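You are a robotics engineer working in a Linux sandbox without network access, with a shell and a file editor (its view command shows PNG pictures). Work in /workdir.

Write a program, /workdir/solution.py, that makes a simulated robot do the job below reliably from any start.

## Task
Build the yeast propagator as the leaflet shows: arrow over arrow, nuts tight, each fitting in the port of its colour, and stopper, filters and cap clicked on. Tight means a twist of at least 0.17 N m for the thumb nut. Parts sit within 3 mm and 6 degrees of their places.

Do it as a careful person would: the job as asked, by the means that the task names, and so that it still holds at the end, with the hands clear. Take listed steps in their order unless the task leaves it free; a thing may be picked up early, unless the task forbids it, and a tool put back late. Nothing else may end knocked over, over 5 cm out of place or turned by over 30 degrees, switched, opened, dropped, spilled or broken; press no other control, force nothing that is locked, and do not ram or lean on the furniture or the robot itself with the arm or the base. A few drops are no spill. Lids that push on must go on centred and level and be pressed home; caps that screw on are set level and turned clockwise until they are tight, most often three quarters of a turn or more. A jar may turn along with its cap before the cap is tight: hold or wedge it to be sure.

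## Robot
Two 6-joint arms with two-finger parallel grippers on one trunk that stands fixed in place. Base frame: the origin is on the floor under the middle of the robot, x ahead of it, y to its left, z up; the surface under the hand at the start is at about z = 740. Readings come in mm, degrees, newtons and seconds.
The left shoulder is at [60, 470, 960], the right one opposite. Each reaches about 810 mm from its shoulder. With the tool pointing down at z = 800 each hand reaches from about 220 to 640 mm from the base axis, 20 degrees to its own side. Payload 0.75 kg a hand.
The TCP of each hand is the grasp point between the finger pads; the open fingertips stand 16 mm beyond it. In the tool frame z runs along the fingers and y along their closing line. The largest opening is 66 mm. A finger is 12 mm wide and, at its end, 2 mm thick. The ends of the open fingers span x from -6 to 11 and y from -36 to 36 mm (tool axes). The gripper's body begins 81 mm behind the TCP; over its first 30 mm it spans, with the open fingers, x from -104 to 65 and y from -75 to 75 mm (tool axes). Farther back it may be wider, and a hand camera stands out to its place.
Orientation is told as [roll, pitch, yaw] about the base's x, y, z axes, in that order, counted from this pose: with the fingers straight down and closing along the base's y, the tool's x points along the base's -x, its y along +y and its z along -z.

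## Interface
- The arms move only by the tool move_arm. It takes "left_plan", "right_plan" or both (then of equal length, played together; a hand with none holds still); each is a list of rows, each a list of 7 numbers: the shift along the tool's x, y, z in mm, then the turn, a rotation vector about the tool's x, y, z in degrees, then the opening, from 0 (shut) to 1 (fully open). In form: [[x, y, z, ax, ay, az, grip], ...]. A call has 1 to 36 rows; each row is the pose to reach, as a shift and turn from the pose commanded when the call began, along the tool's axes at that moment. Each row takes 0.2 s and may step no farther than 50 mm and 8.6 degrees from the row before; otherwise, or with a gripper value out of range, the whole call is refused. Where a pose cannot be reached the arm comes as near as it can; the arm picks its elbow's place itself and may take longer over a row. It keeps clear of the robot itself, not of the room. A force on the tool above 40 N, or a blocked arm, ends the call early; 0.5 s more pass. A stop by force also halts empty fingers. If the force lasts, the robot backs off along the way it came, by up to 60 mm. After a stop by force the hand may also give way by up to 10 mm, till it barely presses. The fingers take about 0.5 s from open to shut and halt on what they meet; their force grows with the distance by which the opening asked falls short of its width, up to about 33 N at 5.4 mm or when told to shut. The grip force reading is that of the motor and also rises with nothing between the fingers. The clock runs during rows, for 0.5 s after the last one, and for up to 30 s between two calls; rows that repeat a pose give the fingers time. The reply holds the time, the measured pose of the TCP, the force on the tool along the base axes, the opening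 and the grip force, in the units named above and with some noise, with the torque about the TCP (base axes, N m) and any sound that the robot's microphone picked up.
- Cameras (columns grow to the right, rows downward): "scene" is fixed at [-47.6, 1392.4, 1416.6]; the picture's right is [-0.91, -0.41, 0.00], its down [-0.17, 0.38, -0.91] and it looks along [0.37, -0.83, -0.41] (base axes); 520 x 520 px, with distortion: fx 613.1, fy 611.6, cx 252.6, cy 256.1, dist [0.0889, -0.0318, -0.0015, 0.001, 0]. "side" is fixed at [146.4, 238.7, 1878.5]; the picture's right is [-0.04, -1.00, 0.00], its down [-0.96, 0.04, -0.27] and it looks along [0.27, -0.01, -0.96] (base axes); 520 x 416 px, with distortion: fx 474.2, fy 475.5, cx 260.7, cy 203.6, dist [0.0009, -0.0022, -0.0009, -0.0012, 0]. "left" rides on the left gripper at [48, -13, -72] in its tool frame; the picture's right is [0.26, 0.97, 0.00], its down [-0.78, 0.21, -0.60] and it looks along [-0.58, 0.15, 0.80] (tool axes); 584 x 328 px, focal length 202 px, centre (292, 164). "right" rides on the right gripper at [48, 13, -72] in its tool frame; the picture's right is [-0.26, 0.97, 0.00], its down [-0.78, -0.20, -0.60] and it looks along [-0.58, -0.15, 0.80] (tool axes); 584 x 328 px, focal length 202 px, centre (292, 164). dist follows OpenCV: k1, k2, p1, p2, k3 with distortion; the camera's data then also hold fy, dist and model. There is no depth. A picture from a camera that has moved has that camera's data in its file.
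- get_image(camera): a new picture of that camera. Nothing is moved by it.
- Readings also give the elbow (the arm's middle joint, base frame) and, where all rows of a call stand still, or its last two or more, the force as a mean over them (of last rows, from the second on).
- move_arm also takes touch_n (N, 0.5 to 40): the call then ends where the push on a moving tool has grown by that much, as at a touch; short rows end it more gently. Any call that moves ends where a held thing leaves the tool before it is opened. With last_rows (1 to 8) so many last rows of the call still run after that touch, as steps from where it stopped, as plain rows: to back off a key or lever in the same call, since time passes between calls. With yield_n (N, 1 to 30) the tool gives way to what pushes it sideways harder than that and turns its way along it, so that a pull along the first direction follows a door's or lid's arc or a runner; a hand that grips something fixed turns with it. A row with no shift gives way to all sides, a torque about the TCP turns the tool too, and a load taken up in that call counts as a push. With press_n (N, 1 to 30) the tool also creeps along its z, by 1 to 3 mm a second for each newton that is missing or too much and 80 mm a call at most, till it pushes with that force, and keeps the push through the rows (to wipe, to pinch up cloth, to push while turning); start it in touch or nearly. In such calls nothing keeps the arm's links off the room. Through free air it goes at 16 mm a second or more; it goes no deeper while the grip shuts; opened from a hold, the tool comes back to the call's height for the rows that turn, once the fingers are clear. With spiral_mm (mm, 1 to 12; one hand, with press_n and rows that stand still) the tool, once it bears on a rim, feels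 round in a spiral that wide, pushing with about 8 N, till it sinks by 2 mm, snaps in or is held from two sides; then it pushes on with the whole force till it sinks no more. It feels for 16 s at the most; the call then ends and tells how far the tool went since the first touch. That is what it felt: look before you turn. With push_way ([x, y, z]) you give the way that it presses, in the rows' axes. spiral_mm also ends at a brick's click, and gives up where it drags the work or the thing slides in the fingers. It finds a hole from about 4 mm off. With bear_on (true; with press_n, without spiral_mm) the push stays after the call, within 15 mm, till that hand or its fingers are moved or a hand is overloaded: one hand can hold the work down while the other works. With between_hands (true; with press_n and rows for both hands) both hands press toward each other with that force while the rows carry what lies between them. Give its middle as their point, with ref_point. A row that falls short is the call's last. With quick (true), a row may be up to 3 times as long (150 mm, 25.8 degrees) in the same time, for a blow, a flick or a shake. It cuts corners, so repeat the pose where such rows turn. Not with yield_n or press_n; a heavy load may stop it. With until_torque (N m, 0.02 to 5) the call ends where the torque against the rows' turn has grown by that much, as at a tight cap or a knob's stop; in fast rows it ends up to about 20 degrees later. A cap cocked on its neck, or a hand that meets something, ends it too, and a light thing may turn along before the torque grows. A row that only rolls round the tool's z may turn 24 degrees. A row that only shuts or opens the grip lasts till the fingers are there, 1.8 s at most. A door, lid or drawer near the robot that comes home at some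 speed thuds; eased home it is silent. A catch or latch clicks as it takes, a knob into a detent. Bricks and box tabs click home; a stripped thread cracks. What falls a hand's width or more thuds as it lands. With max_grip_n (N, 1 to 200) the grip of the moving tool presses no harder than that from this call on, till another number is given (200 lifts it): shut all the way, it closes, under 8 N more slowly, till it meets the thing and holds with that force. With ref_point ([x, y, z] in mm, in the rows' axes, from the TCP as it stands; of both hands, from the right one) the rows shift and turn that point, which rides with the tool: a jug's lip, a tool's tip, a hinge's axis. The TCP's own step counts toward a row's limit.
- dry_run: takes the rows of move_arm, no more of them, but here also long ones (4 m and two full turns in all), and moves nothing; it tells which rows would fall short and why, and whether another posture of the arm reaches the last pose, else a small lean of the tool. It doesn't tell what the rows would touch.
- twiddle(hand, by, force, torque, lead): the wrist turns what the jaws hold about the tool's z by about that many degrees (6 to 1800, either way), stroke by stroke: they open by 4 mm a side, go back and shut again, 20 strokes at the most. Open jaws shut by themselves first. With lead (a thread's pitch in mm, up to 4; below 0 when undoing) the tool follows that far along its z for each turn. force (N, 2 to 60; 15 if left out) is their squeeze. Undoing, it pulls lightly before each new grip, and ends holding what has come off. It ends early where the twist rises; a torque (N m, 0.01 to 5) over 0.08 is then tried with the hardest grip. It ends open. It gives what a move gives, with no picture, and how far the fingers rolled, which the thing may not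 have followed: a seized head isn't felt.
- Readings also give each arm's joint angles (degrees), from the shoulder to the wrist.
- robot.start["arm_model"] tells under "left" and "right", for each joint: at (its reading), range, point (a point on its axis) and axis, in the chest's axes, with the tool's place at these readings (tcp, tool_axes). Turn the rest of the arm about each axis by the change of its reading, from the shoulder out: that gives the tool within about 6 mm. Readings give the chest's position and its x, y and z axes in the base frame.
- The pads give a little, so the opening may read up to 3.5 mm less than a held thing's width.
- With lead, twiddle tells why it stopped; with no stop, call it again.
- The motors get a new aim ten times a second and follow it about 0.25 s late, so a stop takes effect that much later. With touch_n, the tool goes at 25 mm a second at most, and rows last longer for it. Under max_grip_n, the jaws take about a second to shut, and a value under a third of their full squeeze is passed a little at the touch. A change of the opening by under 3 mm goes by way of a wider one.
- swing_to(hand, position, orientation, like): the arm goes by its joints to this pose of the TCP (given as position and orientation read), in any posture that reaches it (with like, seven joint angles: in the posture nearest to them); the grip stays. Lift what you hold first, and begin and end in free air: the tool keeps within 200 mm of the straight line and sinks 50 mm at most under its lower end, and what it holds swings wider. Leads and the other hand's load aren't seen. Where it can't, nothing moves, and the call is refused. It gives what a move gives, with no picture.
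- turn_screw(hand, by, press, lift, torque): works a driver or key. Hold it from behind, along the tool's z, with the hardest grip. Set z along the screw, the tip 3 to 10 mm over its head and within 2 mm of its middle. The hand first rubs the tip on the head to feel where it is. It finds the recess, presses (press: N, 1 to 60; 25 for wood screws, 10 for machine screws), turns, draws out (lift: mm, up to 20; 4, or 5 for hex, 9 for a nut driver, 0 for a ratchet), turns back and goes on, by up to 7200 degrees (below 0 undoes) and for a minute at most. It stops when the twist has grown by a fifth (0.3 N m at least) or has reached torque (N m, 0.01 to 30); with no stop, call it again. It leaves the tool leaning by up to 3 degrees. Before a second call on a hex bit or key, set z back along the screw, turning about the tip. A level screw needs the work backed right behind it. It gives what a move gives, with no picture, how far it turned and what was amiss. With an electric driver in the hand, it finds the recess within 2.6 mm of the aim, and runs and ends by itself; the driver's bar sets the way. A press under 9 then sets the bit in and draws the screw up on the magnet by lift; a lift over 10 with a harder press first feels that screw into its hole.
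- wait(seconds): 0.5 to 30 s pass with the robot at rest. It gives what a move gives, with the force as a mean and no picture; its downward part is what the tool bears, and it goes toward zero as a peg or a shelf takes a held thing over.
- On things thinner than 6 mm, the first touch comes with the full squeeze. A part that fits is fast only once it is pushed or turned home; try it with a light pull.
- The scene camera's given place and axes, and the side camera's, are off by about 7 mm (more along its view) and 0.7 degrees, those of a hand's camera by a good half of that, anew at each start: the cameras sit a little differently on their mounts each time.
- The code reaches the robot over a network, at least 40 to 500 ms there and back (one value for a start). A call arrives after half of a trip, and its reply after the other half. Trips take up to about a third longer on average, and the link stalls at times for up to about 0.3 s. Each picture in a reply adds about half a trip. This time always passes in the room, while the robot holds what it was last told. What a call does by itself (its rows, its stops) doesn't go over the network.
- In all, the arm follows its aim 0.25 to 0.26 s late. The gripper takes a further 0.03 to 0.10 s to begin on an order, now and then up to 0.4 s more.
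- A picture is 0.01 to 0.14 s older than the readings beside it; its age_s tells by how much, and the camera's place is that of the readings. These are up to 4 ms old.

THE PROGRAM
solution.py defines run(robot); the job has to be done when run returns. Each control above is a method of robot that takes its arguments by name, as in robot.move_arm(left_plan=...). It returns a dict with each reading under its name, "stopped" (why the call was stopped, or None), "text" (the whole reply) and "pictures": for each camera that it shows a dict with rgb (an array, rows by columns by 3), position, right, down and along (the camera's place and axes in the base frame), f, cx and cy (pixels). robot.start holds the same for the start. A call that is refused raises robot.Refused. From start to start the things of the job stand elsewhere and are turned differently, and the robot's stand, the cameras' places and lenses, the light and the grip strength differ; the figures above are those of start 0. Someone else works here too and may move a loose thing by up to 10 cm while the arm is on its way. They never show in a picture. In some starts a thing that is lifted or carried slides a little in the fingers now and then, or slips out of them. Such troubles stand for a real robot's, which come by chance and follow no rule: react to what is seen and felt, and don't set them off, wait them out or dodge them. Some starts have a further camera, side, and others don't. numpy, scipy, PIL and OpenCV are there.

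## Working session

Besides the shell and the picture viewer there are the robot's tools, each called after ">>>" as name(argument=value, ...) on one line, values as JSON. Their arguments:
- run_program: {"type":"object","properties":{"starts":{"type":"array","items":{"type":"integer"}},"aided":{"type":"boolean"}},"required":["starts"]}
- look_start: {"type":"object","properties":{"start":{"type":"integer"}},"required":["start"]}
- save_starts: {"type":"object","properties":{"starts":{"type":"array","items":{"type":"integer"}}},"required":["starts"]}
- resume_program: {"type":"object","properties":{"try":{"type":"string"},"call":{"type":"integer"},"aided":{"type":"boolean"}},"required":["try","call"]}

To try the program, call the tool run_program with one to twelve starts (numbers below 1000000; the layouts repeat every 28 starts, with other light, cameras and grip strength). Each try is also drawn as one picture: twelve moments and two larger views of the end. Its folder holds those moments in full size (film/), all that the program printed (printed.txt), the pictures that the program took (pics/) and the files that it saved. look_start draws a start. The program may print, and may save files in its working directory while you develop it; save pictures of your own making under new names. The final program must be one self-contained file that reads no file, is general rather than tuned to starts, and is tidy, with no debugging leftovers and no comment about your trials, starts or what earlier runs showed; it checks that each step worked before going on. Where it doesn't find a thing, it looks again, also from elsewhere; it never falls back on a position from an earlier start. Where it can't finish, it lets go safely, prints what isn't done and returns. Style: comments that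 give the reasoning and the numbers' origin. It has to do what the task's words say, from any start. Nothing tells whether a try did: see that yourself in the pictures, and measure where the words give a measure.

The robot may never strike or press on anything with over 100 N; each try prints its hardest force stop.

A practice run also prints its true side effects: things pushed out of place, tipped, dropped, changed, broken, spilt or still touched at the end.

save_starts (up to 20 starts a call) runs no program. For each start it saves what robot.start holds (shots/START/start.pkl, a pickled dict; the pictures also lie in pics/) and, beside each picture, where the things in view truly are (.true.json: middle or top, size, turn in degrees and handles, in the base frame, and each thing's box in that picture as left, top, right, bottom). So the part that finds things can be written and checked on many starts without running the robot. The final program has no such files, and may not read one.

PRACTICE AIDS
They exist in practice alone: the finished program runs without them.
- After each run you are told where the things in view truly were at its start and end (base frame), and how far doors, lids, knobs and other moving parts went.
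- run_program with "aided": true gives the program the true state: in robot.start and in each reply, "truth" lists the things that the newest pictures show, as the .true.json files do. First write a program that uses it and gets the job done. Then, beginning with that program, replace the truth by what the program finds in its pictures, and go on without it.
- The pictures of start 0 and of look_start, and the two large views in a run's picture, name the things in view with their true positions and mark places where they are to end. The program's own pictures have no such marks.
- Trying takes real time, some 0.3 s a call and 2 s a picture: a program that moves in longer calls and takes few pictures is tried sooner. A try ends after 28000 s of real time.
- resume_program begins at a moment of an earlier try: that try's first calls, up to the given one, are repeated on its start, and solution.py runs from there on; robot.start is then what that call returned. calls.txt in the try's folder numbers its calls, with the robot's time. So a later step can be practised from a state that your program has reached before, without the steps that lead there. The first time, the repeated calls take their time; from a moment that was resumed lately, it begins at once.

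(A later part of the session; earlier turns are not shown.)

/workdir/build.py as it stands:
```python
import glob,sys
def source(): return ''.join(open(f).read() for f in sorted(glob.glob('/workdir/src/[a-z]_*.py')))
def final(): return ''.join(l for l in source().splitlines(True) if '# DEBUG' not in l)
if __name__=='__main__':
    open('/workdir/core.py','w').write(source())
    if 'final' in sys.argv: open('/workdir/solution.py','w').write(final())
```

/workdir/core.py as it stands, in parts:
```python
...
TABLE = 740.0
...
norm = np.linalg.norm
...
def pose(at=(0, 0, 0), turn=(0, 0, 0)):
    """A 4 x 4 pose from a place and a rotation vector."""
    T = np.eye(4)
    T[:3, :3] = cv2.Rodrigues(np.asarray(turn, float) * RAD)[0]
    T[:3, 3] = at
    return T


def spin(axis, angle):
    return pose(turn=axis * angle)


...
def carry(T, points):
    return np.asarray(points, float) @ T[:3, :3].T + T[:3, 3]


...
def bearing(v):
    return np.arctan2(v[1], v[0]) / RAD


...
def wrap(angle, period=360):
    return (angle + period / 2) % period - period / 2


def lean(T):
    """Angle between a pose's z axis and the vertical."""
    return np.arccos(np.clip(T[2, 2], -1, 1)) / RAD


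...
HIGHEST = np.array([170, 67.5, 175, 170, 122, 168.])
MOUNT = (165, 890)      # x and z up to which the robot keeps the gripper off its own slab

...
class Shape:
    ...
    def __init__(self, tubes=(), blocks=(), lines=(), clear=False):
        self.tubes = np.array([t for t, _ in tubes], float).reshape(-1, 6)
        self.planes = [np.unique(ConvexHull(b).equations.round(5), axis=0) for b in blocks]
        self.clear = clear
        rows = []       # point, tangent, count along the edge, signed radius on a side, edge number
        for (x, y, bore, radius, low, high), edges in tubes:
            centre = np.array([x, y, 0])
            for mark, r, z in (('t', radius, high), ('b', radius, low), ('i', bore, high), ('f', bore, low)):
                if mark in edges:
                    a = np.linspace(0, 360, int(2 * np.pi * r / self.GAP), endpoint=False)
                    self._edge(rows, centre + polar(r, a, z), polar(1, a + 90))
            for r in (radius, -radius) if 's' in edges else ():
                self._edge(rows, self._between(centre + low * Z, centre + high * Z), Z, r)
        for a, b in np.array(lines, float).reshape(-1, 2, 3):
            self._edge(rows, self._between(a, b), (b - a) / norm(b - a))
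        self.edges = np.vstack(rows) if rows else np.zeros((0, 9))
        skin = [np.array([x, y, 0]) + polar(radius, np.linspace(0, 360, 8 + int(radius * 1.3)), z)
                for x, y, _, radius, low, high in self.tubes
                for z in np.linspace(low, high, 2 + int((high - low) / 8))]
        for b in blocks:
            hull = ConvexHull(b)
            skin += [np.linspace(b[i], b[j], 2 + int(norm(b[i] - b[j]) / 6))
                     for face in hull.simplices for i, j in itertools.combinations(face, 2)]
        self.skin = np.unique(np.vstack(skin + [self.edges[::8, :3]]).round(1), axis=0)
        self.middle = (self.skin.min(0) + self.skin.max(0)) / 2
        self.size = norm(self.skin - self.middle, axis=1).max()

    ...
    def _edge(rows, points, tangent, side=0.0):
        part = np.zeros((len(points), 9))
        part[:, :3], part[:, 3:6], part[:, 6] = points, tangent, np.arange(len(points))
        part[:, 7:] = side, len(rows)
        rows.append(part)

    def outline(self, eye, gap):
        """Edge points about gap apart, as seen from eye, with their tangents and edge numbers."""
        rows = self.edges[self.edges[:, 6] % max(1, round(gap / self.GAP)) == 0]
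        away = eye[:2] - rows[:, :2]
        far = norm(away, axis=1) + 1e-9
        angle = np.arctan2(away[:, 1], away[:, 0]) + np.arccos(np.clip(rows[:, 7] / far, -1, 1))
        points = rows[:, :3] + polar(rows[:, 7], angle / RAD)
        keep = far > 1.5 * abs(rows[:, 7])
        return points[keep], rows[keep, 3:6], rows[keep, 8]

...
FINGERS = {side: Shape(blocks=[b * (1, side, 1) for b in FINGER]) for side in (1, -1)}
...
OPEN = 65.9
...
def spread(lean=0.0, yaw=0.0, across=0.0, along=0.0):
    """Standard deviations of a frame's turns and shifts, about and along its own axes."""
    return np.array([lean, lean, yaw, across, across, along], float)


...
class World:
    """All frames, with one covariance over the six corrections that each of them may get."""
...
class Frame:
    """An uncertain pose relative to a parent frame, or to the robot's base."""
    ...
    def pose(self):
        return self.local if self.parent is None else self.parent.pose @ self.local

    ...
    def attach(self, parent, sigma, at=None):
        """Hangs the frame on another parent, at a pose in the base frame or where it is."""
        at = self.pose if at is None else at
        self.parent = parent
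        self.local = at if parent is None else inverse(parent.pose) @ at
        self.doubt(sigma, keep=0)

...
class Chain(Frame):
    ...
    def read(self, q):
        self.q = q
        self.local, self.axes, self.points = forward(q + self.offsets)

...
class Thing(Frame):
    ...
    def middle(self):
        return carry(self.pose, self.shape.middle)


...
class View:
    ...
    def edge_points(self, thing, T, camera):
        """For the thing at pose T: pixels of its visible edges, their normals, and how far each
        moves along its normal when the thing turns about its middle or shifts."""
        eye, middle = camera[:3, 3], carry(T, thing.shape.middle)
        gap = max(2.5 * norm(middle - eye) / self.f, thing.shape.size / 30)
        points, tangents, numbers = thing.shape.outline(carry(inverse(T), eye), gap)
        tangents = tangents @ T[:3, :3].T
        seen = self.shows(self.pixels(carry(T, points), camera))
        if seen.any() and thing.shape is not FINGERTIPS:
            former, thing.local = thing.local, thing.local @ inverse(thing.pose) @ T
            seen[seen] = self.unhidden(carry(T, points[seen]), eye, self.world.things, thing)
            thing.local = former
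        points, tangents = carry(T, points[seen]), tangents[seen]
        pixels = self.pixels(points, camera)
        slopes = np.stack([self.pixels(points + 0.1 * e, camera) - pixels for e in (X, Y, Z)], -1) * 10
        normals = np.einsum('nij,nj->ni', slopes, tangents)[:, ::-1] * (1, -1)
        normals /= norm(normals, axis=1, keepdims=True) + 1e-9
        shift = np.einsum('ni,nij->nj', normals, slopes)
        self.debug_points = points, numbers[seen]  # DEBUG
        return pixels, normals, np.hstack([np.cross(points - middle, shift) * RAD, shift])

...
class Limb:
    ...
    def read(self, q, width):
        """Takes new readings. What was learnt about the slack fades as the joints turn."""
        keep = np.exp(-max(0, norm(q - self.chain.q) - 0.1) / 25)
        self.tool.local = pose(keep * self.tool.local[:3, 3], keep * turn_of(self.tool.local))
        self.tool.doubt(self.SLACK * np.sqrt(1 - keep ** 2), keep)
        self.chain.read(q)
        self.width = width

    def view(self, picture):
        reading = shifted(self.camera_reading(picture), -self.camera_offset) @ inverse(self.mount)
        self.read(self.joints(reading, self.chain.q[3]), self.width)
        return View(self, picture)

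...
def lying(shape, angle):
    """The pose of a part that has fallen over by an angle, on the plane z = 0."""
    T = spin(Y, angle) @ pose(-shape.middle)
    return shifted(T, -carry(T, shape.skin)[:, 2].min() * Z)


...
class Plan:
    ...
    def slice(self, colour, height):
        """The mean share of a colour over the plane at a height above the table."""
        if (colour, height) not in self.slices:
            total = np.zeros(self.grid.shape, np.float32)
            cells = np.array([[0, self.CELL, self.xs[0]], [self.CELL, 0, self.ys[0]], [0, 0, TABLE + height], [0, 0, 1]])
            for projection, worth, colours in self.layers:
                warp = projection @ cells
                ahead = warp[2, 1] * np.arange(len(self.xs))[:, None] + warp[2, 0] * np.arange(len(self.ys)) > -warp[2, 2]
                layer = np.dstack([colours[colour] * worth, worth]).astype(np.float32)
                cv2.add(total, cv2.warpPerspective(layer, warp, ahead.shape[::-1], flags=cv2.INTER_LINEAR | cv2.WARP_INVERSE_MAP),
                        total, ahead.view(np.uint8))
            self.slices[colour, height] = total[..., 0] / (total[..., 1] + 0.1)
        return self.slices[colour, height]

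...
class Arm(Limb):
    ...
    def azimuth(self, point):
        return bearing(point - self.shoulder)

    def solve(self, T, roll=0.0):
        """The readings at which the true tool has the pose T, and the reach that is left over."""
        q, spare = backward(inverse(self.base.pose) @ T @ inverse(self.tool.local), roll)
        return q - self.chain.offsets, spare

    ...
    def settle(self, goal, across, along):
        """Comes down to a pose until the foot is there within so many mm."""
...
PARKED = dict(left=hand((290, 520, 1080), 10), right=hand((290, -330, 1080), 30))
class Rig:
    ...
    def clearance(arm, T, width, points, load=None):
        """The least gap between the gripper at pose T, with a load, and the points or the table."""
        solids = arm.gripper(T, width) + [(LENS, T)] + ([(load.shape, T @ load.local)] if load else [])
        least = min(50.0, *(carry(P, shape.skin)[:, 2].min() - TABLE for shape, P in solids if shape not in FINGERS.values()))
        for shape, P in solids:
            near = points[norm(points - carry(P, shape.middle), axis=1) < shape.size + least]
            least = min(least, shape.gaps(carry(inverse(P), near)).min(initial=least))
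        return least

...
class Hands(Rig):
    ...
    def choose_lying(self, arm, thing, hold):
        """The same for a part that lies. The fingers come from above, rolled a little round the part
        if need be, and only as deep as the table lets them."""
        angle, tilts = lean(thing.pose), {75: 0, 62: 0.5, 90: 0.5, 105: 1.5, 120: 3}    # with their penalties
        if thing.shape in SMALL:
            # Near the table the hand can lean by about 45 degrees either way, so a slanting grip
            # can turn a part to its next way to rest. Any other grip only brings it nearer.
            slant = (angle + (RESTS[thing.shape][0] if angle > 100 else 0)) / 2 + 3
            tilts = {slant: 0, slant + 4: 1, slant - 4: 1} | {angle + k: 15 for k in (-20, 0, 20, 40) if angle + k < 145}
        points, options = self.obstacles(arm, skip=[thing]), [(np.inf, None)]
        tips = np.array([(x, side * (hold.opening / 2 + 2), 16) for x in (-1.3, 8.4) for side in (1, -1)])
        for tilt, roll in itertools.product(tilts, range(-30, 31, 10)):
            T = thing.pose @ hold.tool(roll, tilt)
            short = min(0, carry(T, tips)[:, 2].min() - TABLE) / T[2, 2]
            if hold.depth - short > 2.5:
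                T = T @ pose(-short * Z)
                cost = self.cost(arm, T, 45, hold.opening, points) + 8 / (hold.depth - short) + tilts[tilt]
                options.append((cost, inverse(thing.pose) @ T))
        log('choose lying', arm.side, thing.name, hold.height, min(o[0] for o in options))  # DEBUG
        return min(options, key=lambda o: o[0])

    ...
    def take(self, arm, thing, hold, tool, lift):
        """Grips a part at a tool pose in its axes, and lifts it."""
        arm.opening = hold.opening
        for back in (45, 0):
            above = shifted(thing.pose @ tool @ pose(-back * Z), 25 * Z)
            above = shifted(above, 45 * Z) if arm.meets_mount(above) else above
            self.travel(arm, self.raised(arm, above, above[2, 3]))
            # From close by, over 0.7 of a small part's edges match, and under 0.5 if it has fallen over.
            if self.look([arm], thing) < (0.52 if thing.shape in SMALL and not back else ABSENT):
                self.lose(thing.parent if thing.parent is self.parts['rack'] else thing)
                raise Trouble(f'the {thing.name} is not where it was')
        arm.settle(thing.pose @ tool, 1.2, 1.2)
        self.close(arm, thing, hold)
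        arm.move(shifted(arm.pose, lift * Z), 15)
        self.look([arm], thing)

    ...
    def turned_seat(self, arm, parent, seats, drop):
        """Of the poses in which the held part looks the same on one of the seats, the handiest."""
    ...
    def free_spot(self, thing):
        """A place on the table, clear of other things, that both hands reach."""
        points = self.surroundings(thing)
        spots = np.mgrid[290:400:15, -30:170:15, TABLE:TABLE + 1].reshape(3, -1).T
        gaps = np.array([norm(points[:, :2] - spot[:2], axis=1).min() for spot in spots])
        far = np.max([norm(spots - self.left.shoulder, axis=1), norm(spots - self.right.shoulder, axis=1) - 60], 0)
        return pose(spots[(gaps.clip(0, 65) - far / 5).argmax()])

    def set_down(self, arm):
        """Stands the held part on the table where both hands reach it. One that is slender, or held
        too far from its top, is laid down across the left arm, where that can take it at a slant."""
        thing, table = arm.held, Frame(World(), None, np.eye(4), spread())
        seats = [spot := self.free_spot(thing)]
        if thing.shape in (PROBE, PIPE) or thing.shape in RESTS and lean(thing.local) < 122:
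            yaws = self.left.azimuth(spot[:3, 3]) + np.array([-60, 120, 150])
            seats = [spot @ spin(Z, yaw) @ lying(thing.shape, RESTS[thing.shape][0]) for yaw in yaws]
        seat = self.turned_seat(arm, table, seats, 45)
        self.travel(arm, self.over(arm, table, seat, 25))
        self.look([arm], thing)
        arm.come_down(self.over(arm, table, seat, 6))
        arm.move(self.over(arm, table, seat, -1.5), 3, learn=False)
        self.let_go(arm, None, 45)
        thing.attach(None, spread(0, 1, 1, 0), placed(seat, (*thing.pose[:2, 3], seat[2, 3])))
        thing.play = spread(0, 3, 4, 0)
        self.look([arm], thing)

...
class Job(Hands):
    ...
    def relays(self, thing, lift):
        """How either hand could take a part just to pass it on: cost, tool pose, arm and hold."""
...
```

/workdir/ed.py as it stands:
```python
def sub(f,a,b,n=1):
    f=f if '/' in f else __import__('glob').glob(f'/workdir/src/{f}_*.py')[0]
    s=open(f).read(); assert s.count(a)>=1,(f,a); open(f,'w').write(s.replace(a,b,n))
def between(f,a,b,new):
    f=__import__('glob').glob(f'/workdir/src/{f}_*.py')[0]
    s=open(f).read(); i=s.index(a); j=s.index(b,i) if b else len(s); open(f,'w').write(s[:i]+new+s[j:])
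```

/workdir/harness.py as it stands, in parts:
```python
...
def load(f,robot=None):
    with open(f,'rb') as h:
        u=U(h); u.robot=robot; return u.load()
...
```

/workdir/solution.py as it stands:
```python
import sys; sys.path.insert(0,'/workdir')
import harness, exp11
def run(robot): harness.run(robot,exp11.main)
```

```bash
cd /workdir && sed -n 1815,1870p runs/045_start45/log.txt | cut -c1-230; echo ......; sed -n 1280,1318p runs/045_start53/log.txt | cut -c1-230; echo .....; sed -n 1110,1145p runs/045_start53/log.txt | cut -c1-200
```

```text
1456 travel left 0 20 46
1457 follow left [262.92 124.09 830.  ] off [ 1.23  0.09 -0.73] way [-1  1 -1  1  1 -1] miss [ 0.13  0.21 -0.18 -0.13  0.11  0.34] F [-1.10 4.30 1.00]
1458 locate cap [[0 0] [0.97 0.40] [0.94 0.35] [0.90 0.31] [0.85 0.41] [0.84 0.28] [0.92 0.81] [0.93 0.82] [0.94 0.39] [0.92 0.37] [0.92 0.35] [0.94 0.30] [0.92 0.61] [0.92 0.75]]
1458 CHECKPOINT cap t 3449.20 real 4673
1458 travel left 0 20 29
1459 follow left [ 290.  520. 1080.] off [ 0.45 -1.7   3.26] way [ 1 -1 -1 -1  1  1] miss [-0.59 -0.27 -0.41  0.19  0.18 -0.69] F [1.80 -0.80 0.10]
1459 choose lying left cap 13 8.81
1459 choose lying right cap 13 22.88
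1459 travel left 905.94 20 30
1460 follow left [315.48 104.45 815.94] off [ 2.13 -2.33  1.03] way [-1  1  1  1 -1  1] miss [-0.04  0.73 -1.68  0.04  0.96 -0.12] F [-0.20 0.00 1.70]
1461 moved cap 0.52 0.74 [-1.68  1.34  0.  ] [0.   0.   0.39]
1461 look l stopper:0.02 cap:0.74
1461 travel left 0 8 10
1462 follow left [288.12 117.82 781.02] off [ 1.36 -0.86 -2.08] way [-1 -1  1 -1 -1  1] miss [ 0.03  0.58 -0.76  0.12  0.24  0.16] F [6.30 -5.00 -4.30]
1463 look l cap:0.67
1465 down left off [0.07 0.3  2.91] [ 0.45 -0.04  0.47] F [3.70 -3.10 12.30] run [ 0.98  1.27  0.9  -2.   -2.56  2.  ] [ -0.2   0.1 -15. ] [-2.2  1.3  1.2]
1467 down left off [ 1.11 -1.1   3.05] [-0.51 -0.21  0.19] F [4.20 -5.60 16.50] run [ 0.98  1.27  0.9  -2.   -2.56  2.  ] [ -0.2   0.1 -15. ] [-2.2  1.3  1.2]
1469 down left off [-0.11 -1.33  2.93] [-0.19 -0.11  0.17] F [4.00 -4.20 18.10] run [ 0.98  1.27  0.9  -2.   -2.56  2.  ] [ -0.2   0.1 -15. ] [-2.2  1.3  1.2]
1471 TEXT swing_to stopped (left hand): the force on the tool passed its limit at 40 N (the readings are from after the stop); the commanded pose is now the measured one
1471 TROUBLE Trouble('the left arm was stopped: stopped (left hand): the force on the tool passed its limit at 40 N (the readings are from after the stop); the commanded pose is now the measured one')
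1471 PRINT the left arm was stopped: stopped (left hand): the force on the tool passed its limit at 40 N (the readings are from after the stop); the commanded pose is now the measured one; trying again
1473 follow left [288.67 116.59 888.95] off [ 2.34 -1.88  9.46] way [ 1 -1 -1 -1  1 -1] miss [-0.13 -1.02 -0.63  0.49  0.26 -0.11] F [0.60 -0.70 -3.30]
1474 follow right [ 289.15 -329.91 1090.67] off [ 0.23  0.13 -0.73] way [ 1  1 -1 -1  1 -1] miss [-0.01  0.1   0.04  0.01 -0.05  0.04] F [-3.30 -1.80 -3.40]
1474 travel left 0 20 39
1475 follow left [ 290.  520. 1080.] off [ 0.9  -0.15  2.57] way [ 1 -1  1  1 -1  1] miss [ 0.76 -0.22 -0.32 -0.98 -0.08  1.8 ] F [2.60 0.00 2.80]
1475 choose lying left cap 13 10.36
1475 choose lying right cap 13 22.89
1475 travel left 875.94 20 25
1476 follow left [314.4  106.06 815.94] off [-0.58 -2.7   0.81] way [-1  1  1  1 -1  1] miss [-0.51 -0.01 -0.45  0.53 -0.05  0.22] F [-0.30 0.20 2.90]
1477 look l stopper:0.02 cap:0.66
1477 travel left 0 8 10
1478 follow left [288.39 117.7  781.02] off [ 1.84 -3.02  5.1 ] way [-1 -1  1 -1 -1  1] miss [-0.29 -0.76 -0.21  0.54 -0.21 -0.07] F [5.80 -5.90 -3.30]
1479 look l cap:0.66
1481 down left off [-0.88  1.48  2.59] [0.81 0.32 0.66] F [2.10 -2.20 19.30] run [ 0.98  1.27  0.9  -2.   -2.56  2.  ] [ -0.2   0.1 -15. ] [-2.2  1.3  1.2]
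1483 down left off [ 0.11 -1.32  2.82] [-0.18 -0.11 -0.14] F [1.70 0.00 16.60] run [ 0.98  1.27  0.9  -2.   -2.56  2.  ] [ -0.2   0.1 -15. ] [-2.2  1.3  1.2]
1485 TEXT swing_to stopped (left hand): the force on the tool passed its limit at 40 N (the readings are from after the stop); the commanded pose is now the measured one
1485 TROUBLE Trouble('the left arm was stopped: stopped (left hand): the force on the tool passed its limit at 40 N (the readings are from after the stop); the commanded pose is now the measured one')
1485 PRINT the left arm was stopped: stopped (left hand): the force on the tool passed its limit at 40 N (the readings are from after the stop); the commanded pose is now the measured one; trying again
1487 follow left [288.02 116.09 888.94] off [ 1.7  -0.37  6.28] way [ 1 -1 -1 -1  1 -1] miss [ 0.08 -0.82 -0.11  0.17  0.05  0.05] F [0.90 -2.00 -2.70]
1488 follow right [ 289.87 -329.49 1101.36] off [-0.66 -0.49  0.27] way [ 1  1 -1 -1  1 -1] miss [-0.02 -0.08  0.02  0.01  0.16  0.03] F [-3.20 -1.80 -3.30]
1488 travel left 0 20 39
1489 follow left [ 290.  520. 1080.] off [ 0.84  3.21 -1.96] way [ 1 -1  1  1 -1  1] miss [ 1.48 -0.14  0.48 -0.89 -0.95  2.45] F [2.70 1.40 2.80]
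1489 choose lying left cap 13 10.25
1489 choose lying right cap 13 22.90
1489 travel left 875.94 20 25
1490 follow left [314.54 106.35 815.94] off [ 1.52 -1.66  0.78] way [-1  1  1  1 -1  1] miss [-0.04 -0.47  0.31  0.17 -0.92  0.58] F [0.60 0.20 2.60]
1491 look l stopper:0.03 cap:0.63
1491 travel left 0 8 10
1492 follow left [288.37 117.77 781.02] off [ 2.69 -1.79  2.23] way [-1 -1  1 -1 -1  1] miss [ 0.15 -0.77  0.45  0.01 -1.09  0.54] F [5.00 -6.10 -3.00]
1493 look l cap:0.65
1495 down left off [-1.61  0.13  2.61] [0.79 0.2  0.42] F [2.20 -1.30 17.50] run [ 0.98  1.27  0.9  -2.   -2.55  2.  ] [ -0.2   0.1 -15. ] [-2.2  1.3  1.2]
1497 down left off [ 0.16 -1.97  2.96] [-0.42 -0.01 -0.14] F [1.70 -1.00 18.20] run [ 0.98  1.27  0.9  -2.   -2.55  2.  ] [ -0.2   0.1 -15. ] [-2.2  1.3  1.2]
1499 TEXT swing_to stopped (left hand): the force on the tool passed its limit at 40 N (the readings are from after the stop); the commanded pose is now the measured one
1499 TROUBLE Trouble('the left arm was stopped: stopped (left hand): the force on the tool passed its limit at 40 N (the readings are from after the stop); the commanded pose is now the measured one')
1499 PRINT the left arm was stopped: stopped (left hand): the force on the tool passed its limit at 40 N (the readings are from after the stop); the commanded pose is now the measured one; trying again
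1501 follow left [288.38 116.5  889.11] off [ 0.93 -0.49  7.6 ] way [ 1 -1 -1 -1  1 -1] miss [-0.05 -0.9  -0.21  0.23  0.32 -0.02] F [2.30 0.10 -3.60]
......
1024 choose lying right temperature probe 32 5.93
1024 choose lying right temperature probe 70 5.14
1024 travel left 887.73 12 14
1025 follow left [391.32 -10.39 827.73] off [-0.39 -0.53 -0.59] way [-1  1  1  1 -1 -1] miss [-0.08  0.13 -0.14  0.07  0.06 -0.11] F [0.10 -1.30 2.30]
1026 moved temperature probe 0.63 0.82 [-2.42  1.63  0.  ] [ 0.    0.   -1.71]
1026 look l temperature probe:0.82 nut 1:0.19 air filter:0.15
1026 travel left 0 11 13
1027 follow left [394.34 -11.69 783.43] off [ 0.12 -0.2   0.55] way [ 1  1  1 -1 -1  1] miss [ 0.08 -0.09  0.07 -0.27 -0.12 -0.14] F [0.20 -1.20 1.50]
1028 look l temperature probe:0.85 air filter:0.24
1030 down left off [-1.17 -1.18  2.01] [-0.22 -0.14 -0.24] F [1.90 -1.70 13.00] run [ 0.8   1.08  0.9  -2.35 -2.66  2.  ] [  0.4   0.4 -15. ] [-1.5  1.3 -0.4]
1032 down left off [ 0.37 -0.16  1.99] [ 0.03 -0.01 -0.01] F [-2.30 3.00 14.30] run [ 0.8   1.08  0.9  -2.35 -2.66  2.  ] [  0.4   0.4 -15. ] [-1.5  1.3 -0.4]
1034 down left off [ 0.2  -0.52  1.94] [-0.04  0.12  0.19] F [-0.70 -1.40 14.40] run [ 0.8   1.08  0.9  -2.35 -2.66  2.  ] [  0.4   0.4 -15. ] [-1.5  1.3 -0.4]
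1036 down left off [-0.4  -0.86  1.78] [-0.05 -0.17 -0.21] F [-2.00 1.70 16.80] run [ 0.8   1.08  0.9  -2.35 -2.66  2.  ] [  0.4   0.4 -15. ] [-1.5  1.3 -0.4]
1037 TEXT move_arm stopped in row 2 (left hand): the force on the tool passed its limit at 40 N (the readings are from after the stop); the commanded pose is now the measured one
1037 TROUBLE Trouble('the left arm was stopped: stopped in row 2 (left hand): the force on the tool passed its limit at 40 N (the readings are from after the stop); the commanded pose is now the measured one')
1037 PRINT the left arm was stopped: stopped in row 2 (left hand): the force on the tool passed its limit at 40 N (the readings are from after the stop); the commanded pose is now the measured one; trying again
1040 follow left [394.09 -12.68 891.83] off [ 0.97 -2.45 10.88] way [ 1 -1 -1 -1  1  1] miss [ 0.08 -0.52 -1.06 -0.39  0.68  0.19] F [2.80 -4.60 -1.80]
1041 follow right [ 290.21 -331.06 1089.04] off [-0.6  -0.55 -3.09] way [-1  1 -1  1  1 -1] miss [ 0.04 -0.12  0.7  -0.1  -0.47 -0.12] F [-3.00 -1.40 -3.20]
1041 travel left 0 20 27
1042 follow left [ 290.  520. 1080.] off [0.22 2.75 2.08] way [ 1 -1  1 -1  1 -1] miss [ 1.62  0.18 -0.54 -1.18  0.37  1.18] F [5.50 1.70 1.80]
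1042 choose lying left temperature probe 106 4.82
1042 choose lying right temperature probe 106 5.36
1042 choose lying left temperature probe 32 7.24
1042 choose lying left temperature probe 70 4.28
1042 choose lying right temperature probe 32 5.98
1042 choose lying right temperature probe 70 5.20
1042 travel left 887.73 12 14
1043 follow left [386.9   -7.78 827.73] off [ 0.17 -1.55  7.82] way [-1  1  1  1 -1 -1] miss [-0.01 -1.04  0.51 -0.16 -0.48 -0.12] F [-0.10 -1.60 2.60]
1044 look l temperature probe:0.83 nut 1:0.23 air filter:0.14
1044 travel left 0 11 13
1045 follow left [393.29 -11.92 783.43] off [-2.09 -2.4   7.61] way [ 1  1 -1  1 -1 -1] miss [-0.31 -1.04  0.59  0.07 -0.24 -0.33] F [-6.10 7.10 0.50]
1046 look l temperature probe:0.79 air filter:0.28
1048 down left off [-2.14 -1.2   1.83] [ 0.57 -0.04 -0.51] F [-0.50 -1.70 13.50] run [ 0.8   1.08  0.9  -2.35 -2.66  2.  ] [  0.4   0.4 -15. ] [-1.5  1.3 -0.4]
1050 down left off [-0.72 -2.06  1.89] [-0.17  0.04 -0.24] F [0.50 -0.30 16.10] run [ 0.8   1.08  0.9  -2.35 -2.67  2.  ] [  0.4   0.4 -15. ] [-1.5  1.3 -0.4]
1052 down left off [-0.13 -0.64  1.89] [-0.17 -0.39  0.15] F [-1.10 -0.70 15.60] run [ 0.8   1.08  0.9  -2.35 -2.67  2.  ] [  0.4   0.4 -15. ] [-1.5  1.3 -0.4]
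1054 TEXT swing_to stopped (left hand): the force on the tool passed its limit at 40 N (the readings are from after the stop); the commanded pose is now the measured one
1054 TROUBLE Trouble('the left arm was stopped: stopped (left hand): the force on the tool passed its limit at 40 N (the readings are from after the stop); the commanded pose is now the measured one')
1054 PRINT the left arm was stopped: stopped (left hand): the force on the tool passed its limit at 40 N (the readings are from after the stop); the commanded pose is now the measured one; trying again
1056 follow left [391.58 -11.85 890.3 ] off [ 0.76 -0.96 11.25] way [ 1 -1 -1 -1  1  1] miss [ 0.09 -1.41  0.57 -0.21 -0.58 -0.06] F [-0.10 -1.20 -3.40]
.....
 898 follow right [353.66   4.93 875.98] off [ 0.99 -0.5  -0.06] way [ 1 -1  1  1 -1 -1] miss [-0.15  0.07  0.02  0.5  -0.01 -0.7 ] F [5.20 4.40 -2.20]
 898 DROP cap [350.57  15.46 857.  ]
 899 TEXT move_arm heard: thud
 901 follow right [355.33   4.86 901.72] off [ 0.21 -1.01  0.34] way [-1 -1 -1 -1  1  1] miss [ 0.03 -0.25  0.3  -0.2  -0.38  0.08] F [0.70 0.10 -4.30]
 901 travel right 0 20 50
 902 follow right [ 301.36   16.78 1000.  ] off [-1.77  0.23  0.52] way [ 1  1 -1 -1  1  1] miss [ 0.05 -0.75  1.29  0.34 -0.88  0.13] F [-6.40 -10.10 -3.90]
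 903 travel right 0 20 50
 904 follow right [ 325.64  -26.93 1000.  ] off [ 1.47 -0.61 -0.41] way [-1 -1  1 -1 -1 -1] miss [-0.17 -0.07  0.16  0.04 -0.18 -0.25] F [5.60 7.30 0.90]
 905 travel right 0 20 50
 906 follow right [ 375.64  -27.76 1000.  ] off [-0.27  0.42  1.26] way [-1  1 -1 -1  1 -1] miss [ 0.03  0.39 -1.01  0.13  0.75  0.08] F [-7.10 -8.80 -4.20]
 907 locate cap [[0 0] [0.94 0.51] [0.83 0.49] [0.84 0.44] [0.93 0.83] [0.92 0.79] [0.87 0.48] [0.84 0.52] [0.83 0.44] [0.86 0.43] [0.93 0.77] [0.92 0.78] [0.91 0.47] [0.84 0.47]]
 907 travel right 0 20 50
 908 follow right [311.19 -67.45 830.  ] off [ 1.09 -0.77 -0.4 ] way [ 1 -1  1 -1 -1  1] miss [-0.25  0.05 -0.03  0.27 -0.   -0.22] F [3.80 6.40 -2.20]
 909 travel right 0 20 43
 910 follow right [317.88 -80.88 830.  ] off [0.78 1.35 0.6 ] way [-1 -1  1  1 -1 -1] miss [-0.05  0.1  -0.26  0.23  0.1  -0.17] F [2.30 5.40 -1.90]
 911 travel right 0 20 50
 912 follow right [332.85 -81.8  830.  ] off [-0.46  1.02  0.93] way [-1  1 -1  1  1 -1] miss [ 0.09 -0.06 -0.06  0.07  0.1   0.08] F [-4.40 -4.20 0.60]
 913 locate cap [[0 0] [0.97 0.39] [0.84 0.37] [0.93 0.38] [0.94 0.75] [0.96 0.48] [0.97 0.36] [0.94 0.34] [0.95 0.35] [0.86 0.32] [0.94 0.89] [0.95 0.88] [0.88 0.34] [0.89 0.29]]
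 913 CHECKPOINT cap t 2082.90 real 3491
 913 travel right 0 20 50
 914 follow right [ 290. -330. 1080.] off [-1.28 -0.38  0.2 ] way [-1 -1  1 -1  1  1] miss [-0.01 -0.35  0.28  0.11 -0.1  -0.12] F [3.60 2.20 1.30]
 914 choose lying left cap 13 6.09
 914 choose lying right cap 13 16.52
 914 travel left 1173.87 3 -8
 914 TROUBLE Trouble('the left arm finds no free way')
 914 PRINT the left arm finds no free way; trying again
 916 follow left [ 289.    518.32 1091.92] off [ 0.12  0.05 -0.5 ] way [ 1  1 -1 -1  1 -1] miss [ 0.01  0.08  0.03 -0.   -0.01 -0.05] F [-2.90 -0.90 -4.20]
 917 follow right [ 288.33 -330.68 1090.11] off [-0.71 -0.54 -1.4 ] way [-1  1 -1  1  1 -1] miss [-0.03 -0.12  0.38  0.01 -0.16  0.14] F [-0.50 -0.10 -4.00]
 917 choose lying left cap 13 6.09
 917 choose lying right cap 13 16.52
 917 travel left 1173.87 3 -8
 917 TROUBLE Trouble('the left arm finds no free way')
 917 PRINT the left arm finds no free way; trying again
 919 follow left [ 289.32  518.46 1102.42] off [-0.37 -0.06  0.5 ] way [ 1  1 -1 -1  1 -1] miss [ 0.02  0.   -0.1  -0.01  0.19 -0.16] F [-2.80 -1.10 -3.50]
 920 follow right [ 287.82 -330.91 1099.71] off [-0.31 -0.31  1.21] way [-1  1 -1  1  1 -1] miss [-0.03 -0.18 -0.07  0.01  0.05  0.05] F [-2.70 -1.70 -3.90]
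 920 choose lying left cap 13 6.09
```

```bash
cd /workdir && cat t56.py; awk 'NR>=1100 && NR<=1330' runs/045_start45/log.txt | grep -E "choose|seat|closed|DROP|locate|TROUBLE|CHECK" | cut -c1-170 | head -60; echo; sed -n 238,256p runs/045_start41/log.txt | cut -c1-260; sed -n 1058,1068p runs/045_start53/log.txt | cut -c1-260
```

```text
import harness,core as c,numpy as np,time
from core import *
c.log=lambda *a:None
job,views=harness.load('runs/044_start59/snap/0374.pkl')
for a in job.both: a.read(a.solve(PARKED[a.side])[0],OPEN)
job.world.things=[t for t in job.world.things if t.parent is not None or t.shape.size>60]
table=Frame(World(),None,np.eye(4),spread())
for name in ('nut 1','cap','stopper','exhaust filter','air filter'):
  th=job.parts[name]; job.world.things.append(th)
  for angle in RESTS[th.shape]:
   for at in ((330,60),(430,-40)):
    row=[]
    for yaw in range(0,360,60):
        th.attach(None,spread(),pose((*at,TABLE),Z*yaw)@lying(th.shape,angle)); s=''
        for k in range(4):
            cost,tool,arm,hold=min(job.relays(th,45),key=lambda o:o[0])
            s+=f'{arm.side[0]}{cost:.0f}'
            if cost>30: s+='X'; break
            th.parent=arm.tool; th.local=inverse(tool); arm.held=th; arm.width=hold.width
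            seats = [spot := job.free_spot(th)]
            if lean(th.local) < 122:
                yaws = job.left.azimuth(spot[:3, 3]) + np.array([-60, 120, 150])
                seats = [spot @ spin(Z, yaw) @ lying(th.shape, RESTS[th.shape][0]) for yaw in yaws]
            got=[]; c.log=lambda *a:got.append(a[-1])
            try: seat=job.turned_seat(arm,table,seats,45)
            except Trouble: s+='/infX'; arm.held=None; break
            s+=f'/{got[-1]:.0f}'; arm.held=None; arm.width=OPEN; th.attach(None,spread(),seat)
            if lean(seat)<5: break
        row.append(s)
    print(name,angle,at,row)
  job.world.things.remove(th)
 908 CHECKPOINT stopper t 2280.20 real 3595
 909 choose lying left stopper 20 19.29
 909 choose lying right stopper 20 16.64
 913 TROUBLE Trouble('the stopper is not where it was')
 922 locate stopper [[0 0] [0.85 0.65] [0.71 0.57] [0.71 0.47] [0.67 0.79] [0.67 0.75] [0.72 0.51] [0.69 0.62] [0.71 0.62] [0.60 0.39] [0.82 0.85] [0.82 0.75] [0.83 0.61]
 928 locate stopper [[0 0] [0.87 0.46] [0.81 0.40] [0.67 0.32] [0.71 0.80] [0.70 0.60] [0.89 0.35] [0.75 0.45] [0.73 0.45] [0.84 0.50] [0.84 0.92] [0.85 0.55] [0.85 0.46]
 928 CHECKPOINT stopper t 2343.20 real 3638
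 929 choose lying left stopper 20 19.35
 929 choose lying right stopper 20 16.89
 938 closed right stopper 16.50 32.60 at [0.29 1.95 1.  ]
 940 CHECKPOINT stopper t 2372.10 real 3658
 940 seat stopper 0.27
 948 CHECKPOINT stopper t 2386.10 real 3670
 949 choose lying left stopper 20 19.30
 949 choose lying right stopper 20 16.61
 958 closed right stopper 16.40 32.50 at [-1.63 -0.36 -2.17]
 960 CHECKPOINT stopper t 2413.90 real 3692
 960 seat stopper 0.30
 968 CHECKPOINT stopper t 2428.40 real 3704
 969 choose lying left stopper 20 19.30
 969 choose lying right stopper 20 16.62
 980 closed right stopper 16.50 32.70 at [ 0.32 -0.96 -0.71]
 982 CHECKPOINT stopper t 2458.30 real 3724
 982 seat stopper 0.29
 990 CHECKPOINT stopper t 2472.30 real 3737
 991 choose lying left stopper 20 19.31
 991 choose lying right stopper 20 16.62
1002 closed right stopper 16.70 32.40 at [-1.5  -0.64 -1.57]
1004 CHECKPOINT stopper t 2502.30 real 3757
1004 seat stopper 0.29
1012 CHECKPOINT stopper t 2516.00 real 3768
1013 choose lying left stopper 20 19.31
1013 choose lying right stopper 20 16.61
1020 closed right stopper 16.30 33.00 at [-0.58 -0.08 -0.38]
1022 CHECKPOINT stopper t 2539.90 real 3783
1022 TROUBLE Trouble('the stopper does not get to the left hand')
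1025 seat stopper 0.29
1033 CHECKPOINT stopper t 2560.60 real 3805
1034 choose lying left stopper 20 19.31
1034 choose lying right stopper 20 16.61
1041 closed right stopper 16.60 33.70 at [-2.53  0.38 -1.72]
1043 CHECKPOINT stopper t 2584.30 real 3823
1043 seat stopper 0.28
1051 CHECKPOINT stopper t 2598.00 real 3834
1052 choose lying left stopper 20 19.31
1052 choose lying right stopper 20 16.61
1061 closed right stopper 16.60 33.10 at [-1.21  0.85 -1.38]
1063 CHECKPOINT stopper t 2625.00 real 3853
1063 seat stopper 0.29
1071 CHECKPOINT stopper t 2638.80 real 3864
1072 choose lying left stopper 20 19.31
1072 choose lying right stopper 20 16.61
1081 closed right stopper 16.50 33.50 at [-1.53  1.06 -2.03]

 231 look l stopper:0.88 cap:0.36
 231 CHECKPOINT stopper t 456.90 real 1522
 231 travel left 895.82 5 8
 232 follow left [ 552.84  194.98 1036.3 ] off [-1.13  2.59  1.23] way [ 1 -1  1 -1  1  1] miss [ 0.28 -0.4   0.35  1.17 -0.24 -0.88] F [5.50 -1.70 -2.00]
 235 follow left [ 290.  520. 1080.] off [ 0.69 -0.73  0.86] way [ 1 -1  1 -1  1  1] miss [-0.05 -0.16 -0.04 -0.19 -0.21  0.16] F [3.70 0.90 1.90]
 235 choose lying left stopper 20 18.84
 235 choose lying right stopper 20 21.67
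 235 travel left 0 20 32
 236 follow left [265.31  11.7  871.05] off [-2.42 -0.15 -1.21] way [-1  1 -1  1 -1  1] miss [-0.31 -0.05  0.37  0.13 -0.23  0.04] F [-2.40 6.70 -0.20]
 237 look l stopper:0.52
 237 travel left 0 7 9
 238 follow left [279.34  21.02 784.27] off [-0.79 -1.45  0.09] way [ 1  1  1  1 -1 -1] miss [-0.17  0.26 -0.49  0.02  0.39 -0.04] F [1.00 -1.40 1.90]
 239 look l stopper:0.70
 240 REFUSED swing_to it found no way there; nothing moved
 241 TEXT move_arm left hand out of reach, approached as far as the arm can: row 5 (row 5: the arm would meet the robot's body; short by 4.0 mm and 1.0 degrees)
 241 TROUBLE Trouble('the left arm was stopped: out of reach')
 241 PRINT the left arm was stopped: out of reach; trying again
 243 follow left [280.3   22.52 894.35] off [-0.53 -1.69  2.97] way [-1 -1 -1 -1  1  1] miss [-0.02 -0.4   0.04 -0.21 -0.33  0.23] F [0.80 -0.50 -4.30]
 244 follow right [ 288.79 -331.82 1091.05] off [-0.38 -0.25 -0.4 ] way [ 1  1 -1 -1  1 -1] miss [ 0.   -0.09  0.16 -0.01 -0.06  0.02] F [-3.70 -2.00 -3.30]
 851 down left off [-0.4   1.22 -1.4 ] [ 0.08  0.45 -0.06] F [-2.10 3.70 3.00] run [-0.8   2.78 -0.9  -5.01  2.    4.19] [  0.1  -0.6 -16.2] [ 0.8 -0.6  0.9]
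 852 follow left [363.45  46.76 762.49] off [ 1.   -1.4   2.67] way [-1  1 -1 -1  1  1] miss [-0.05 -0.25 -0.24 -0.76 -0.27  0.83] F [-3.20 4.20 5.30]
 854 follow left [364.38  44.89 810.06] off [-0.27  0.72 -0.93] way [ 1 -1  1 -1 -1  1] miss [ 0.03  0.07  0.22  0.82  0.33 -1.02] F [2.70 -3.40 -4.90]
 855 look l nut 1:0.80
 855 CHECKPOINT nut 1 t 1958.10 real 3391
 855 choose left nut 1 [inf inf 3.38 3.41]
 855 travel left 898.94 -1 2
 856 follow left [363.79  45.73 898.94] off [ 1.75 -1.01  0.78] way [ 1 -1 -1 -1  1  1] miss [ 0.    0.19 -0.46 -0.52  0.31  1.18] F [1.10 0.40 -2.20]
 862 TEXT move_arm left hand out of reach, approached as far as the arm can: row 11 (row 11: joint 6 at its end (1 is at the shoulder); short by 11.0 mm and 6.0 degrees)
 862 TROUBLE Trouble('the left arm was stopped: out of reach')
 862 PRINT the left arm was stopped: out of reach; trying again
```

```bash
cd /workdir && cp -r src src_old6 && python - <<'EOF'
from ed import *
sub('a','MOUNT = (165, 890)','MOUNT = (170, 895)')
sub('h',"""        arm.settle(thing.pose @ tool, 1.2, 1.2)
""","""        # Round a lying part the fingertips may meet the table early, and must not be forced on.
        arm.settle(thing.pose @ tool, *((1.8, 3.5) if lean(thing.pose) > 30 else (1.2, 1.2)))
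""")
sub('h',"short = min(0, carry(T, tips)[:, 2].min() - TABLE) / T[2, 2]","short = min(0, carry(T, tips)[:, 2].min() - TABLE - 1) / T[2, 2]")
sub('h',"""            yaws = self.left.azimuth(spot[:3, 3]) + np.array([-60, 120, 150])
""","""            yaws = self.left.azimuth(spot[:3, 3]) + np.array([-60, 120, 150])
            if norm(thing.middle[:2] - spot[:2, 3]) < 30:       # laying it as it lay would gain nothing
                yaws = yaws[abs(wrap(yaws - bearing(thing.pose[:3, 2]))) > 20]
""")
# the edge numbers served no purpose in the program
sub('b',"rows = []       # point, tangent, count along the edge, signed radius on a side, edge number","rows = []       # point, tangent, count along the edge, signed radius on a side")
sub('b',"np.zeros((0, 9))","np.zeros((0, 8))")
between('b',"        part = np.zeros((len(points), 9))","        rows.append(part)","""        part = np.zeros((len(points), 8))
        part[:, :3], part[:, 3:6], part[:, 6], part[:, 7] = points, tangent, np.arange(len(points)), side
""")
sub('b',"as seen from eye, with their tangents and edge numbers.","as seen from eye, with their tangents.")
sub('b',"        keep = far > 1.5 * abs(rows[:, 7])\n        return points[keep], rows[keep, 3:6], rows[keep, 8]","        outside = far > 1.5 * abs(rows[:, 7])\n        return points[outside], rows[outside, 3:6]")
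sub('c',"points, tangents, numbers = thing.shape.outline","points, tangents = thing.shape.outline")
sub('c',"        self.debug_points = points, numbers[seen]  # DEBUG\n","")
EOF
python build.py && ls runs/045_start45/ runs/045_start45/snap | head -30; cat harness.py | head -40; sed -n 1,60p whole.py
```

```text
runs/045_start45/:
calls.pkl
calls.txt
film
film.png
log.txt
pics
printed.txt
snap
solution.py

runs/045_start45/snap:
0042.pkl
0044.pkl
0046.pkl
0055.pkl
0057.pkl
0059.pkl
0066.pkl
0070.pkl
0074.pkl
0083.pkl
0094.pkl
0097.pkl
0099.pkl
0104.pkl
0108.pkl
0112.pkl
0120.pkl
0123.pkl
"""Development wrapper: logs, snapshots and checkpoints around core."""
import os,sys,io,pickle,time,traceback,json,types
os.environ.setdefault('OMP_NUM_THREADS','1')
import numpy as np, cv2
import core as c
cv2.setNumThreads(1)
np.set_printoptions(precision=2,suppress=True,linewidth=220)
def names():
    d={id(v):k for k,v in vars(c).items() if isinstance(v,c.Shape)}
    return d
class P(pickle.Pickler):
    N=None
    def persistent_id(s,o):
        if isinstance(o,c.Shape): return ('shape',names()[id(o)])
        if isinstance(o,c.Hold):
            for s_,ch in c.CHAINS.items():
                if o in ch: return ('hold',names()[id(s_)],ch.index(o))
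        if isinstance(o,Proxy): return ('robot',)
        if isinstance(o,np.ndarray) and o.ndim==3 and o.shape[0]>200 and o.shape[2]==3:
            return ('png',cv2.imencode('.png',o)[1].tobytes()) if o.dtype==np.uint8 else ('none',)
class U(pickle.Unpickler):
    robot=None
    def persistent_load(s,p):
        if p[0]=='shape': return getattr(c,p[1])
        if p[0]=='hold': return c.CHAINS[getattr(c,p[1])][p[2]]
        if p[0]=='robot': return s.robot
        if p[0]=='png': return cv2.imdecode(np.frombuffer(p[1],np.uint8),cv2.IMREAD_UNCHANGED)
def dump(o,f):
    with open(f,'wb') as h: P(h).dump(o)
def load(f,robot=None):
    with open(f,'rb') as h:
        u=U(h); u.robot=robot; return u.load()
def fmt(a):
    if isinstance(a,(float,np.floating)): return f'{a:.2f}'
    if isinstance(a,(list,tuple)): return '['+' '.join(map(fmt,a))+']'
    return str(a)
class Proxy:
    def __init__(s,robot,n=0):
        s.r=robot; s.n=n; s.start=robot.start; s.Refused=robot.Refused; s.f=open('log.txt','a'); s.t=0; s.calls=[]; s.t0=time.time()
    def log(s,*a): s.f.write(f'{s.n:4d} '+' '.join(map(fmt,a))+'\n'); s.f.flush()
import sys; sys.path.insert(0,'/workdir')
import harness, exp4
def run(robot): harness.run(robot,exp4.main)
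```

```bash
cd /workdir && time timeout 500 python t56.py 2>&1 | cut -c1-200
```

```text
nut 1 90 (330, 60) ['l5/0', 'l5/0', 'l10/0', 'r19/4r11/0', 'l4/0', 'r4/1']
nut 1 90 (430, -40) ['r17/0l4/0', 'l9/0', 'l8/0', 'l4/0', 'r7/0', 'r4/1']
nut 1 180 (330, 60) ['l4/2r11/0', 'l5/2r11/0', 'l6/2r11/0', 'linfX', 'l5/2r11/0', 'r6/1l5/0']
nut 1 180 (430, -40) ['linfX', 'l6/2r11/0', 'r5/1l5/0', 'r5/1l5/0', 'r6/1l5/0', 'r5/1l5/0']
cap 90 (330, 60) ['l7/0', 'l5/0', 'r18/0l5/0', 'l19/1r12/1', 'l4/0', 'r6/1']
cap 90 (430, -40) ['r18/0l5/0', 'r17/0l5/0', 'l9/0', 'r6/1', 'r10/1', 'r5/1']
stopper 90 (330, 60) ['l9/0', 'l6/0', 'l12/0', 'l19/1r11/0', 'l5/0', 'r5/1']
stopper 90 (430, -40) ['r18/0l5/0', 'r17/0l5/0', 'l9/0', 'l5/0', 'r9/0', 'r5/1']
stopper 180 (330, 60) ['l6/4r11/0', 'l6/4r11/0', 'l8/4r11/0', 'linfX', 'l6/4r11/0', 'r7/3l6/0']
stopper 180 (430, -40) ['linfX', 'l8/4r11/0', 'r6/3l6/0', 'r6/3l6/0', 'r7/3l6/0', 'r6/3l6/0']
exhaust filter 60.5 (330, 60) ['l2/1', 'l4/1', 'l8/1', 'r19/1', 'l3/1', 'r4/1']
exhaust filter 60.5 (430, -40) ['r17/0l4/1', 'l5/1', 'l5/1', 'r4/1', 'r5/1', 'r4/1']
exhaust filter 149 (330, 60) ['l3/2l3/1', 'l5/2l3/1', 'l7/2l3/1', 'r19/infX', 'l3/2l3/1', 'r4/1l5/1']
exhaust filter 149 (430, -40) ['r21/infX', 'l7/2l3/1', 'r6/1l5/1', 'l4/2l3/1', 'r6/1l5/1', 'r4/1l5/1']
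air filter 71 (330, 60) ['l3/1', 'l4/1', 'l8/1', 'r19/1', 'l3/1', 'r4/1']
air filter 71 (430, -40) ['r17/0l4/1', 'l6/1', 'l5/1', 'r4/1', 'r6/1', 'r4/1']
air filter 141.5 (330, 60) ['l3/1l7/1', 'l4/1l7/1', 'l7/2l7/1', 'r19/1l5/1', 'l3/1l7/1', 'r4/1l5/1']
air filter 141.5 (430, -40) ['r18/infX', 'l6/1l7/1', 'r5/1l5/1', 'r4/1l5/1', 'r6/1l5/1', 'r4/1l5/1']
real	0m24.558s
user	0m23.753s
sys	0m0.214s
```

```bash
cd /workdir && ls runs/045_start45/snap | sed -n '/^09[3-9]/p' | tr '\n' ' '; cat > t57.py <<'EOF'
import harness,core as c,numpy as np,sys
from core import *
c.log=lambda *a:None
got=harness.load('runs/045_start45/snap/0960.pkl'); job=got[0]
for sh in vars(c).values():
    pass
arm=job.right; th=arm.held; print(th.name, th.middle, bearing(th.pose[:3,2]), lean(th.local))
table=Frame(World(),None,np.eye(4),spread())
spot=job.free_spot(th); print(spot[:3,3], job.left.azimuth(spot[:3,3]))
loc=th.local.copy()
for dy in (-90,-60,-30,0,30,60,90,120,150,180):
    yaw=job.left.azimuth(spot[:3,3])+dy
    seat=spot@spin(Z,yaw)@lying(th.shape,90)
    th.parent=arm.tool; th.local=loc; arm.held=th
    out=[]; c.log=lambda *a:out.append(a[-1])
    try: job.turned_seat(arm,table,[seat],45)
    except Trouble: pass
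    c.log=lambda *a:None
    q=arm.chain.q
    arm.held=None; th.attach(None,spread(),seat); arm.read(arm.solve(PARKED['right'])[0],OPEN)
    print(dy, round(out[-1],1), [round(o[0],1) for o in job.relays(th,45)])
    arm.read(q,16.4)
EOF
python t57.py
```

```text
0931.pkl 0933.pkl 0940.pkl 0942.pkl 0948.pkl 0951.pkl 0953.pkl 0960.pkl 0962.pkl 0968.pkl 0971.pkl 0973.pkl 0982.pkl 0984.pkl 0990.pkl 0993.pkl 0995.pkl stopper [397.74  49.47 801.89] 68.42796774948008 70.1372444589687
[395.  45. 740.] -51.753574035530995
-90 inf [np.float64(7.5), np.float64(9.3)]
-60 inf [np.float64(17.8), np.float64(10.5)]
-30 inf [np.float64(17.1), np.float64(5.8)]
0 7.4 [np.float64(16.3), np.float64(14.7)]
30 4.0 [np.float64(17.1), np.float64(21.7)]
60 2.3 [np.float64(17.8), np.float64(19.8)]
90 0.5 [np.float64(18.6), np.float64(16.8)]
120 0.3 [np.float64(19.3), np.float64(16.6)]
150 2.0 [np.float64(8.8), np.float64(18.3)]
180 3.2 [np.float64(13.0), np.float64(20.6)]
```

```bash
cd /workdir && python build.py final && python -m py_compile solution.py && wc -l solution.py && awk 'length>125{print FILENAME": "FNR": "length}' solution.py; grep -nE "\b(log|keep|DBG|report|debug)\b" solution.py; python -m pyflakes solution.py 2>&1 | head; (time timeout 400 python plan.py 1 13 22 5 9) 2>&1 | tail -20 | cut -c1-220
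```

```text
2065 solution.py
solution.py: 897: 130
solution.py: 1407: 126
339:    def doubt(self, sigma, keep=1.0):
340:        """Adds uncertainty, as six standard deviations or as what about() gives. keep is the share
343:        cov[self.rows] *= keep
344:        cov[:, self.rows] *= keep
358:        self.doubt(sigma, keep=0)
650:        keep = np.exp(-max(0, norm(q - self.chain.q) - 0.1) / 25)
651:        self.tool.local = pose(keep * self.tool.local[:3, 3], keep * turn_of(self.tool.local))
652:        self.tool.doubt(self.SLACK * np.sqrt(1 - keep ** 2), keep)
1190:        slide to the end with a known lag; their ways are chosen to keep the foot in line."""
1345:        """Takes pictures from the poses, or from as far above them as it takes to keep clear."""
1989:        """Turns a nut, a little at a time, until it resists with the wanted twist or the fingers keep
python3.13: No module named pyflakes
1 t38 rows4038 
13 t43 rows5227 
22 t35 rows3908 
5 t38 rows4561 
9 t39 rows5120 

real	1m52.865s
user	3m11.541s
sys	0m1.162s
```

```bash
cd /workdir && python - <<'EOF'
from ed import *
sub('e',"""                cv2.add(total, cv2.warpPerspective(layer, warp, ahead.shape[::-1], flags=cv2.INTER_LINEAR | cv2.WARP_INVERSE_MAP),
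                        total, ahead.view(np.uint8))
""","""                layer = cv2.warpPerspective(layer, warp, ahead.shape[::-1], flags=cv2.INTER_LINEAR | cv2.WARP_INVERSE_MAP)
                cv2.add(total, layer, total, ahead.view(np.uint8))
""")
sub('g',"""        least = min(50.0, *(carry(P, shape.skin)[:, 2].min() - TABLE for shape, P in solids if shape not in FINGERS.values()))
""","""        least = min(50.0, *(carry(P, shape.skin)[:, 2].min() - TABLE
                            for shape, P in solids if shape not in FINGERS.values()))
""")
EOF
python build.py final && python - <<'EOF'
import ast,re,collections
s=open('/workdir/solution.py').read(); t=ast.parse(s)
cnt=collections.Counter(re.findall(r'[A-Za-z_]\w*',s))
for n in ast.walk(t):
    if isinstance(n,(ast.FunctionDef,ast.ClassDef)) and cnt[n.name]<2: print('unused def',n.name)
    if isinstance(n,ast.FunctionDef):
        st={x.id for x in ast.walk(n) if isinstance(x,ast.Name) and isinstance(x.ctx,ast.Store)}|{a.arg for a in n.args.args}
        ld={x.id for x in ast.walk(n) if isinstance(x,ast.Name) and isinstance(x.ctx,ast.Load)}
        u=st-ld-{'_','self'}
        if u: print(n.name,'unused',u)
    if isinstance(n,ast.Attribute) and isinstance(n.ctx,ast.Store) and cnt[n.attr]<2: print('attr',n.attr)
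for n in t.body:
    if isinstance(n,ast.Assign):
        for x in ast.walk(n):
            if isinstance(x,ast.Name) and isinstance(x.ctx,ast.Store) and cnt[x.id]<2: print('const',x.id)
EOF
sed -n '/def fetch/,/def pass_on/p' solution.py; grep -n "^$" -A1 solution.py | grep -c xxx; cp solution.py final_046.py
```

```text
    def fetch(self, step, aside):
        """Takes a part with the left hand so that it can go straight to its seat. If that is awkward,
        or it shall only go aside, either hand takes it in whatever way it can."""
        thing, left, right = self.parts[step.name], self.left, self.right
        hold, aside = HOLDS[thing.shape], aside or lean(thing.pose) > 30
        lift = RACK_TOP + 12 - thing.local[2, 3] if thing.parent is self.parts['rack'] else 45
        seat = self.parts[step.onto].pose @ shifted(step.seat, step.early * Z)
        if norm(thing.middle - right.pose[:3, 3]) < 330 or thing.middle[1] < 100:
            self.park(right)
        options = [] if aside else [(*self.choose(left, thing, hold, lift, seat, step.drop), left, hold, False)]
        if aside or options[0][0] > (20 if thing is self.passed else 8):
            self.park(left)
            options += [(*relay, True) for relay in self.relays(thing, lift)]
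        cost, tool, arm, hold, passing = min(options, key=lambda option: option[0] + 4 * option[4])
        if cost > 30:       # the gripper would stand some millimetres inside another thing
            raise Trouble(f'neither hand gets at the {thing.name}')
        arm.passing = passing
        self.take(arm, thing, hold, tool, lift)

    def pass_on(self, arm):
0
```

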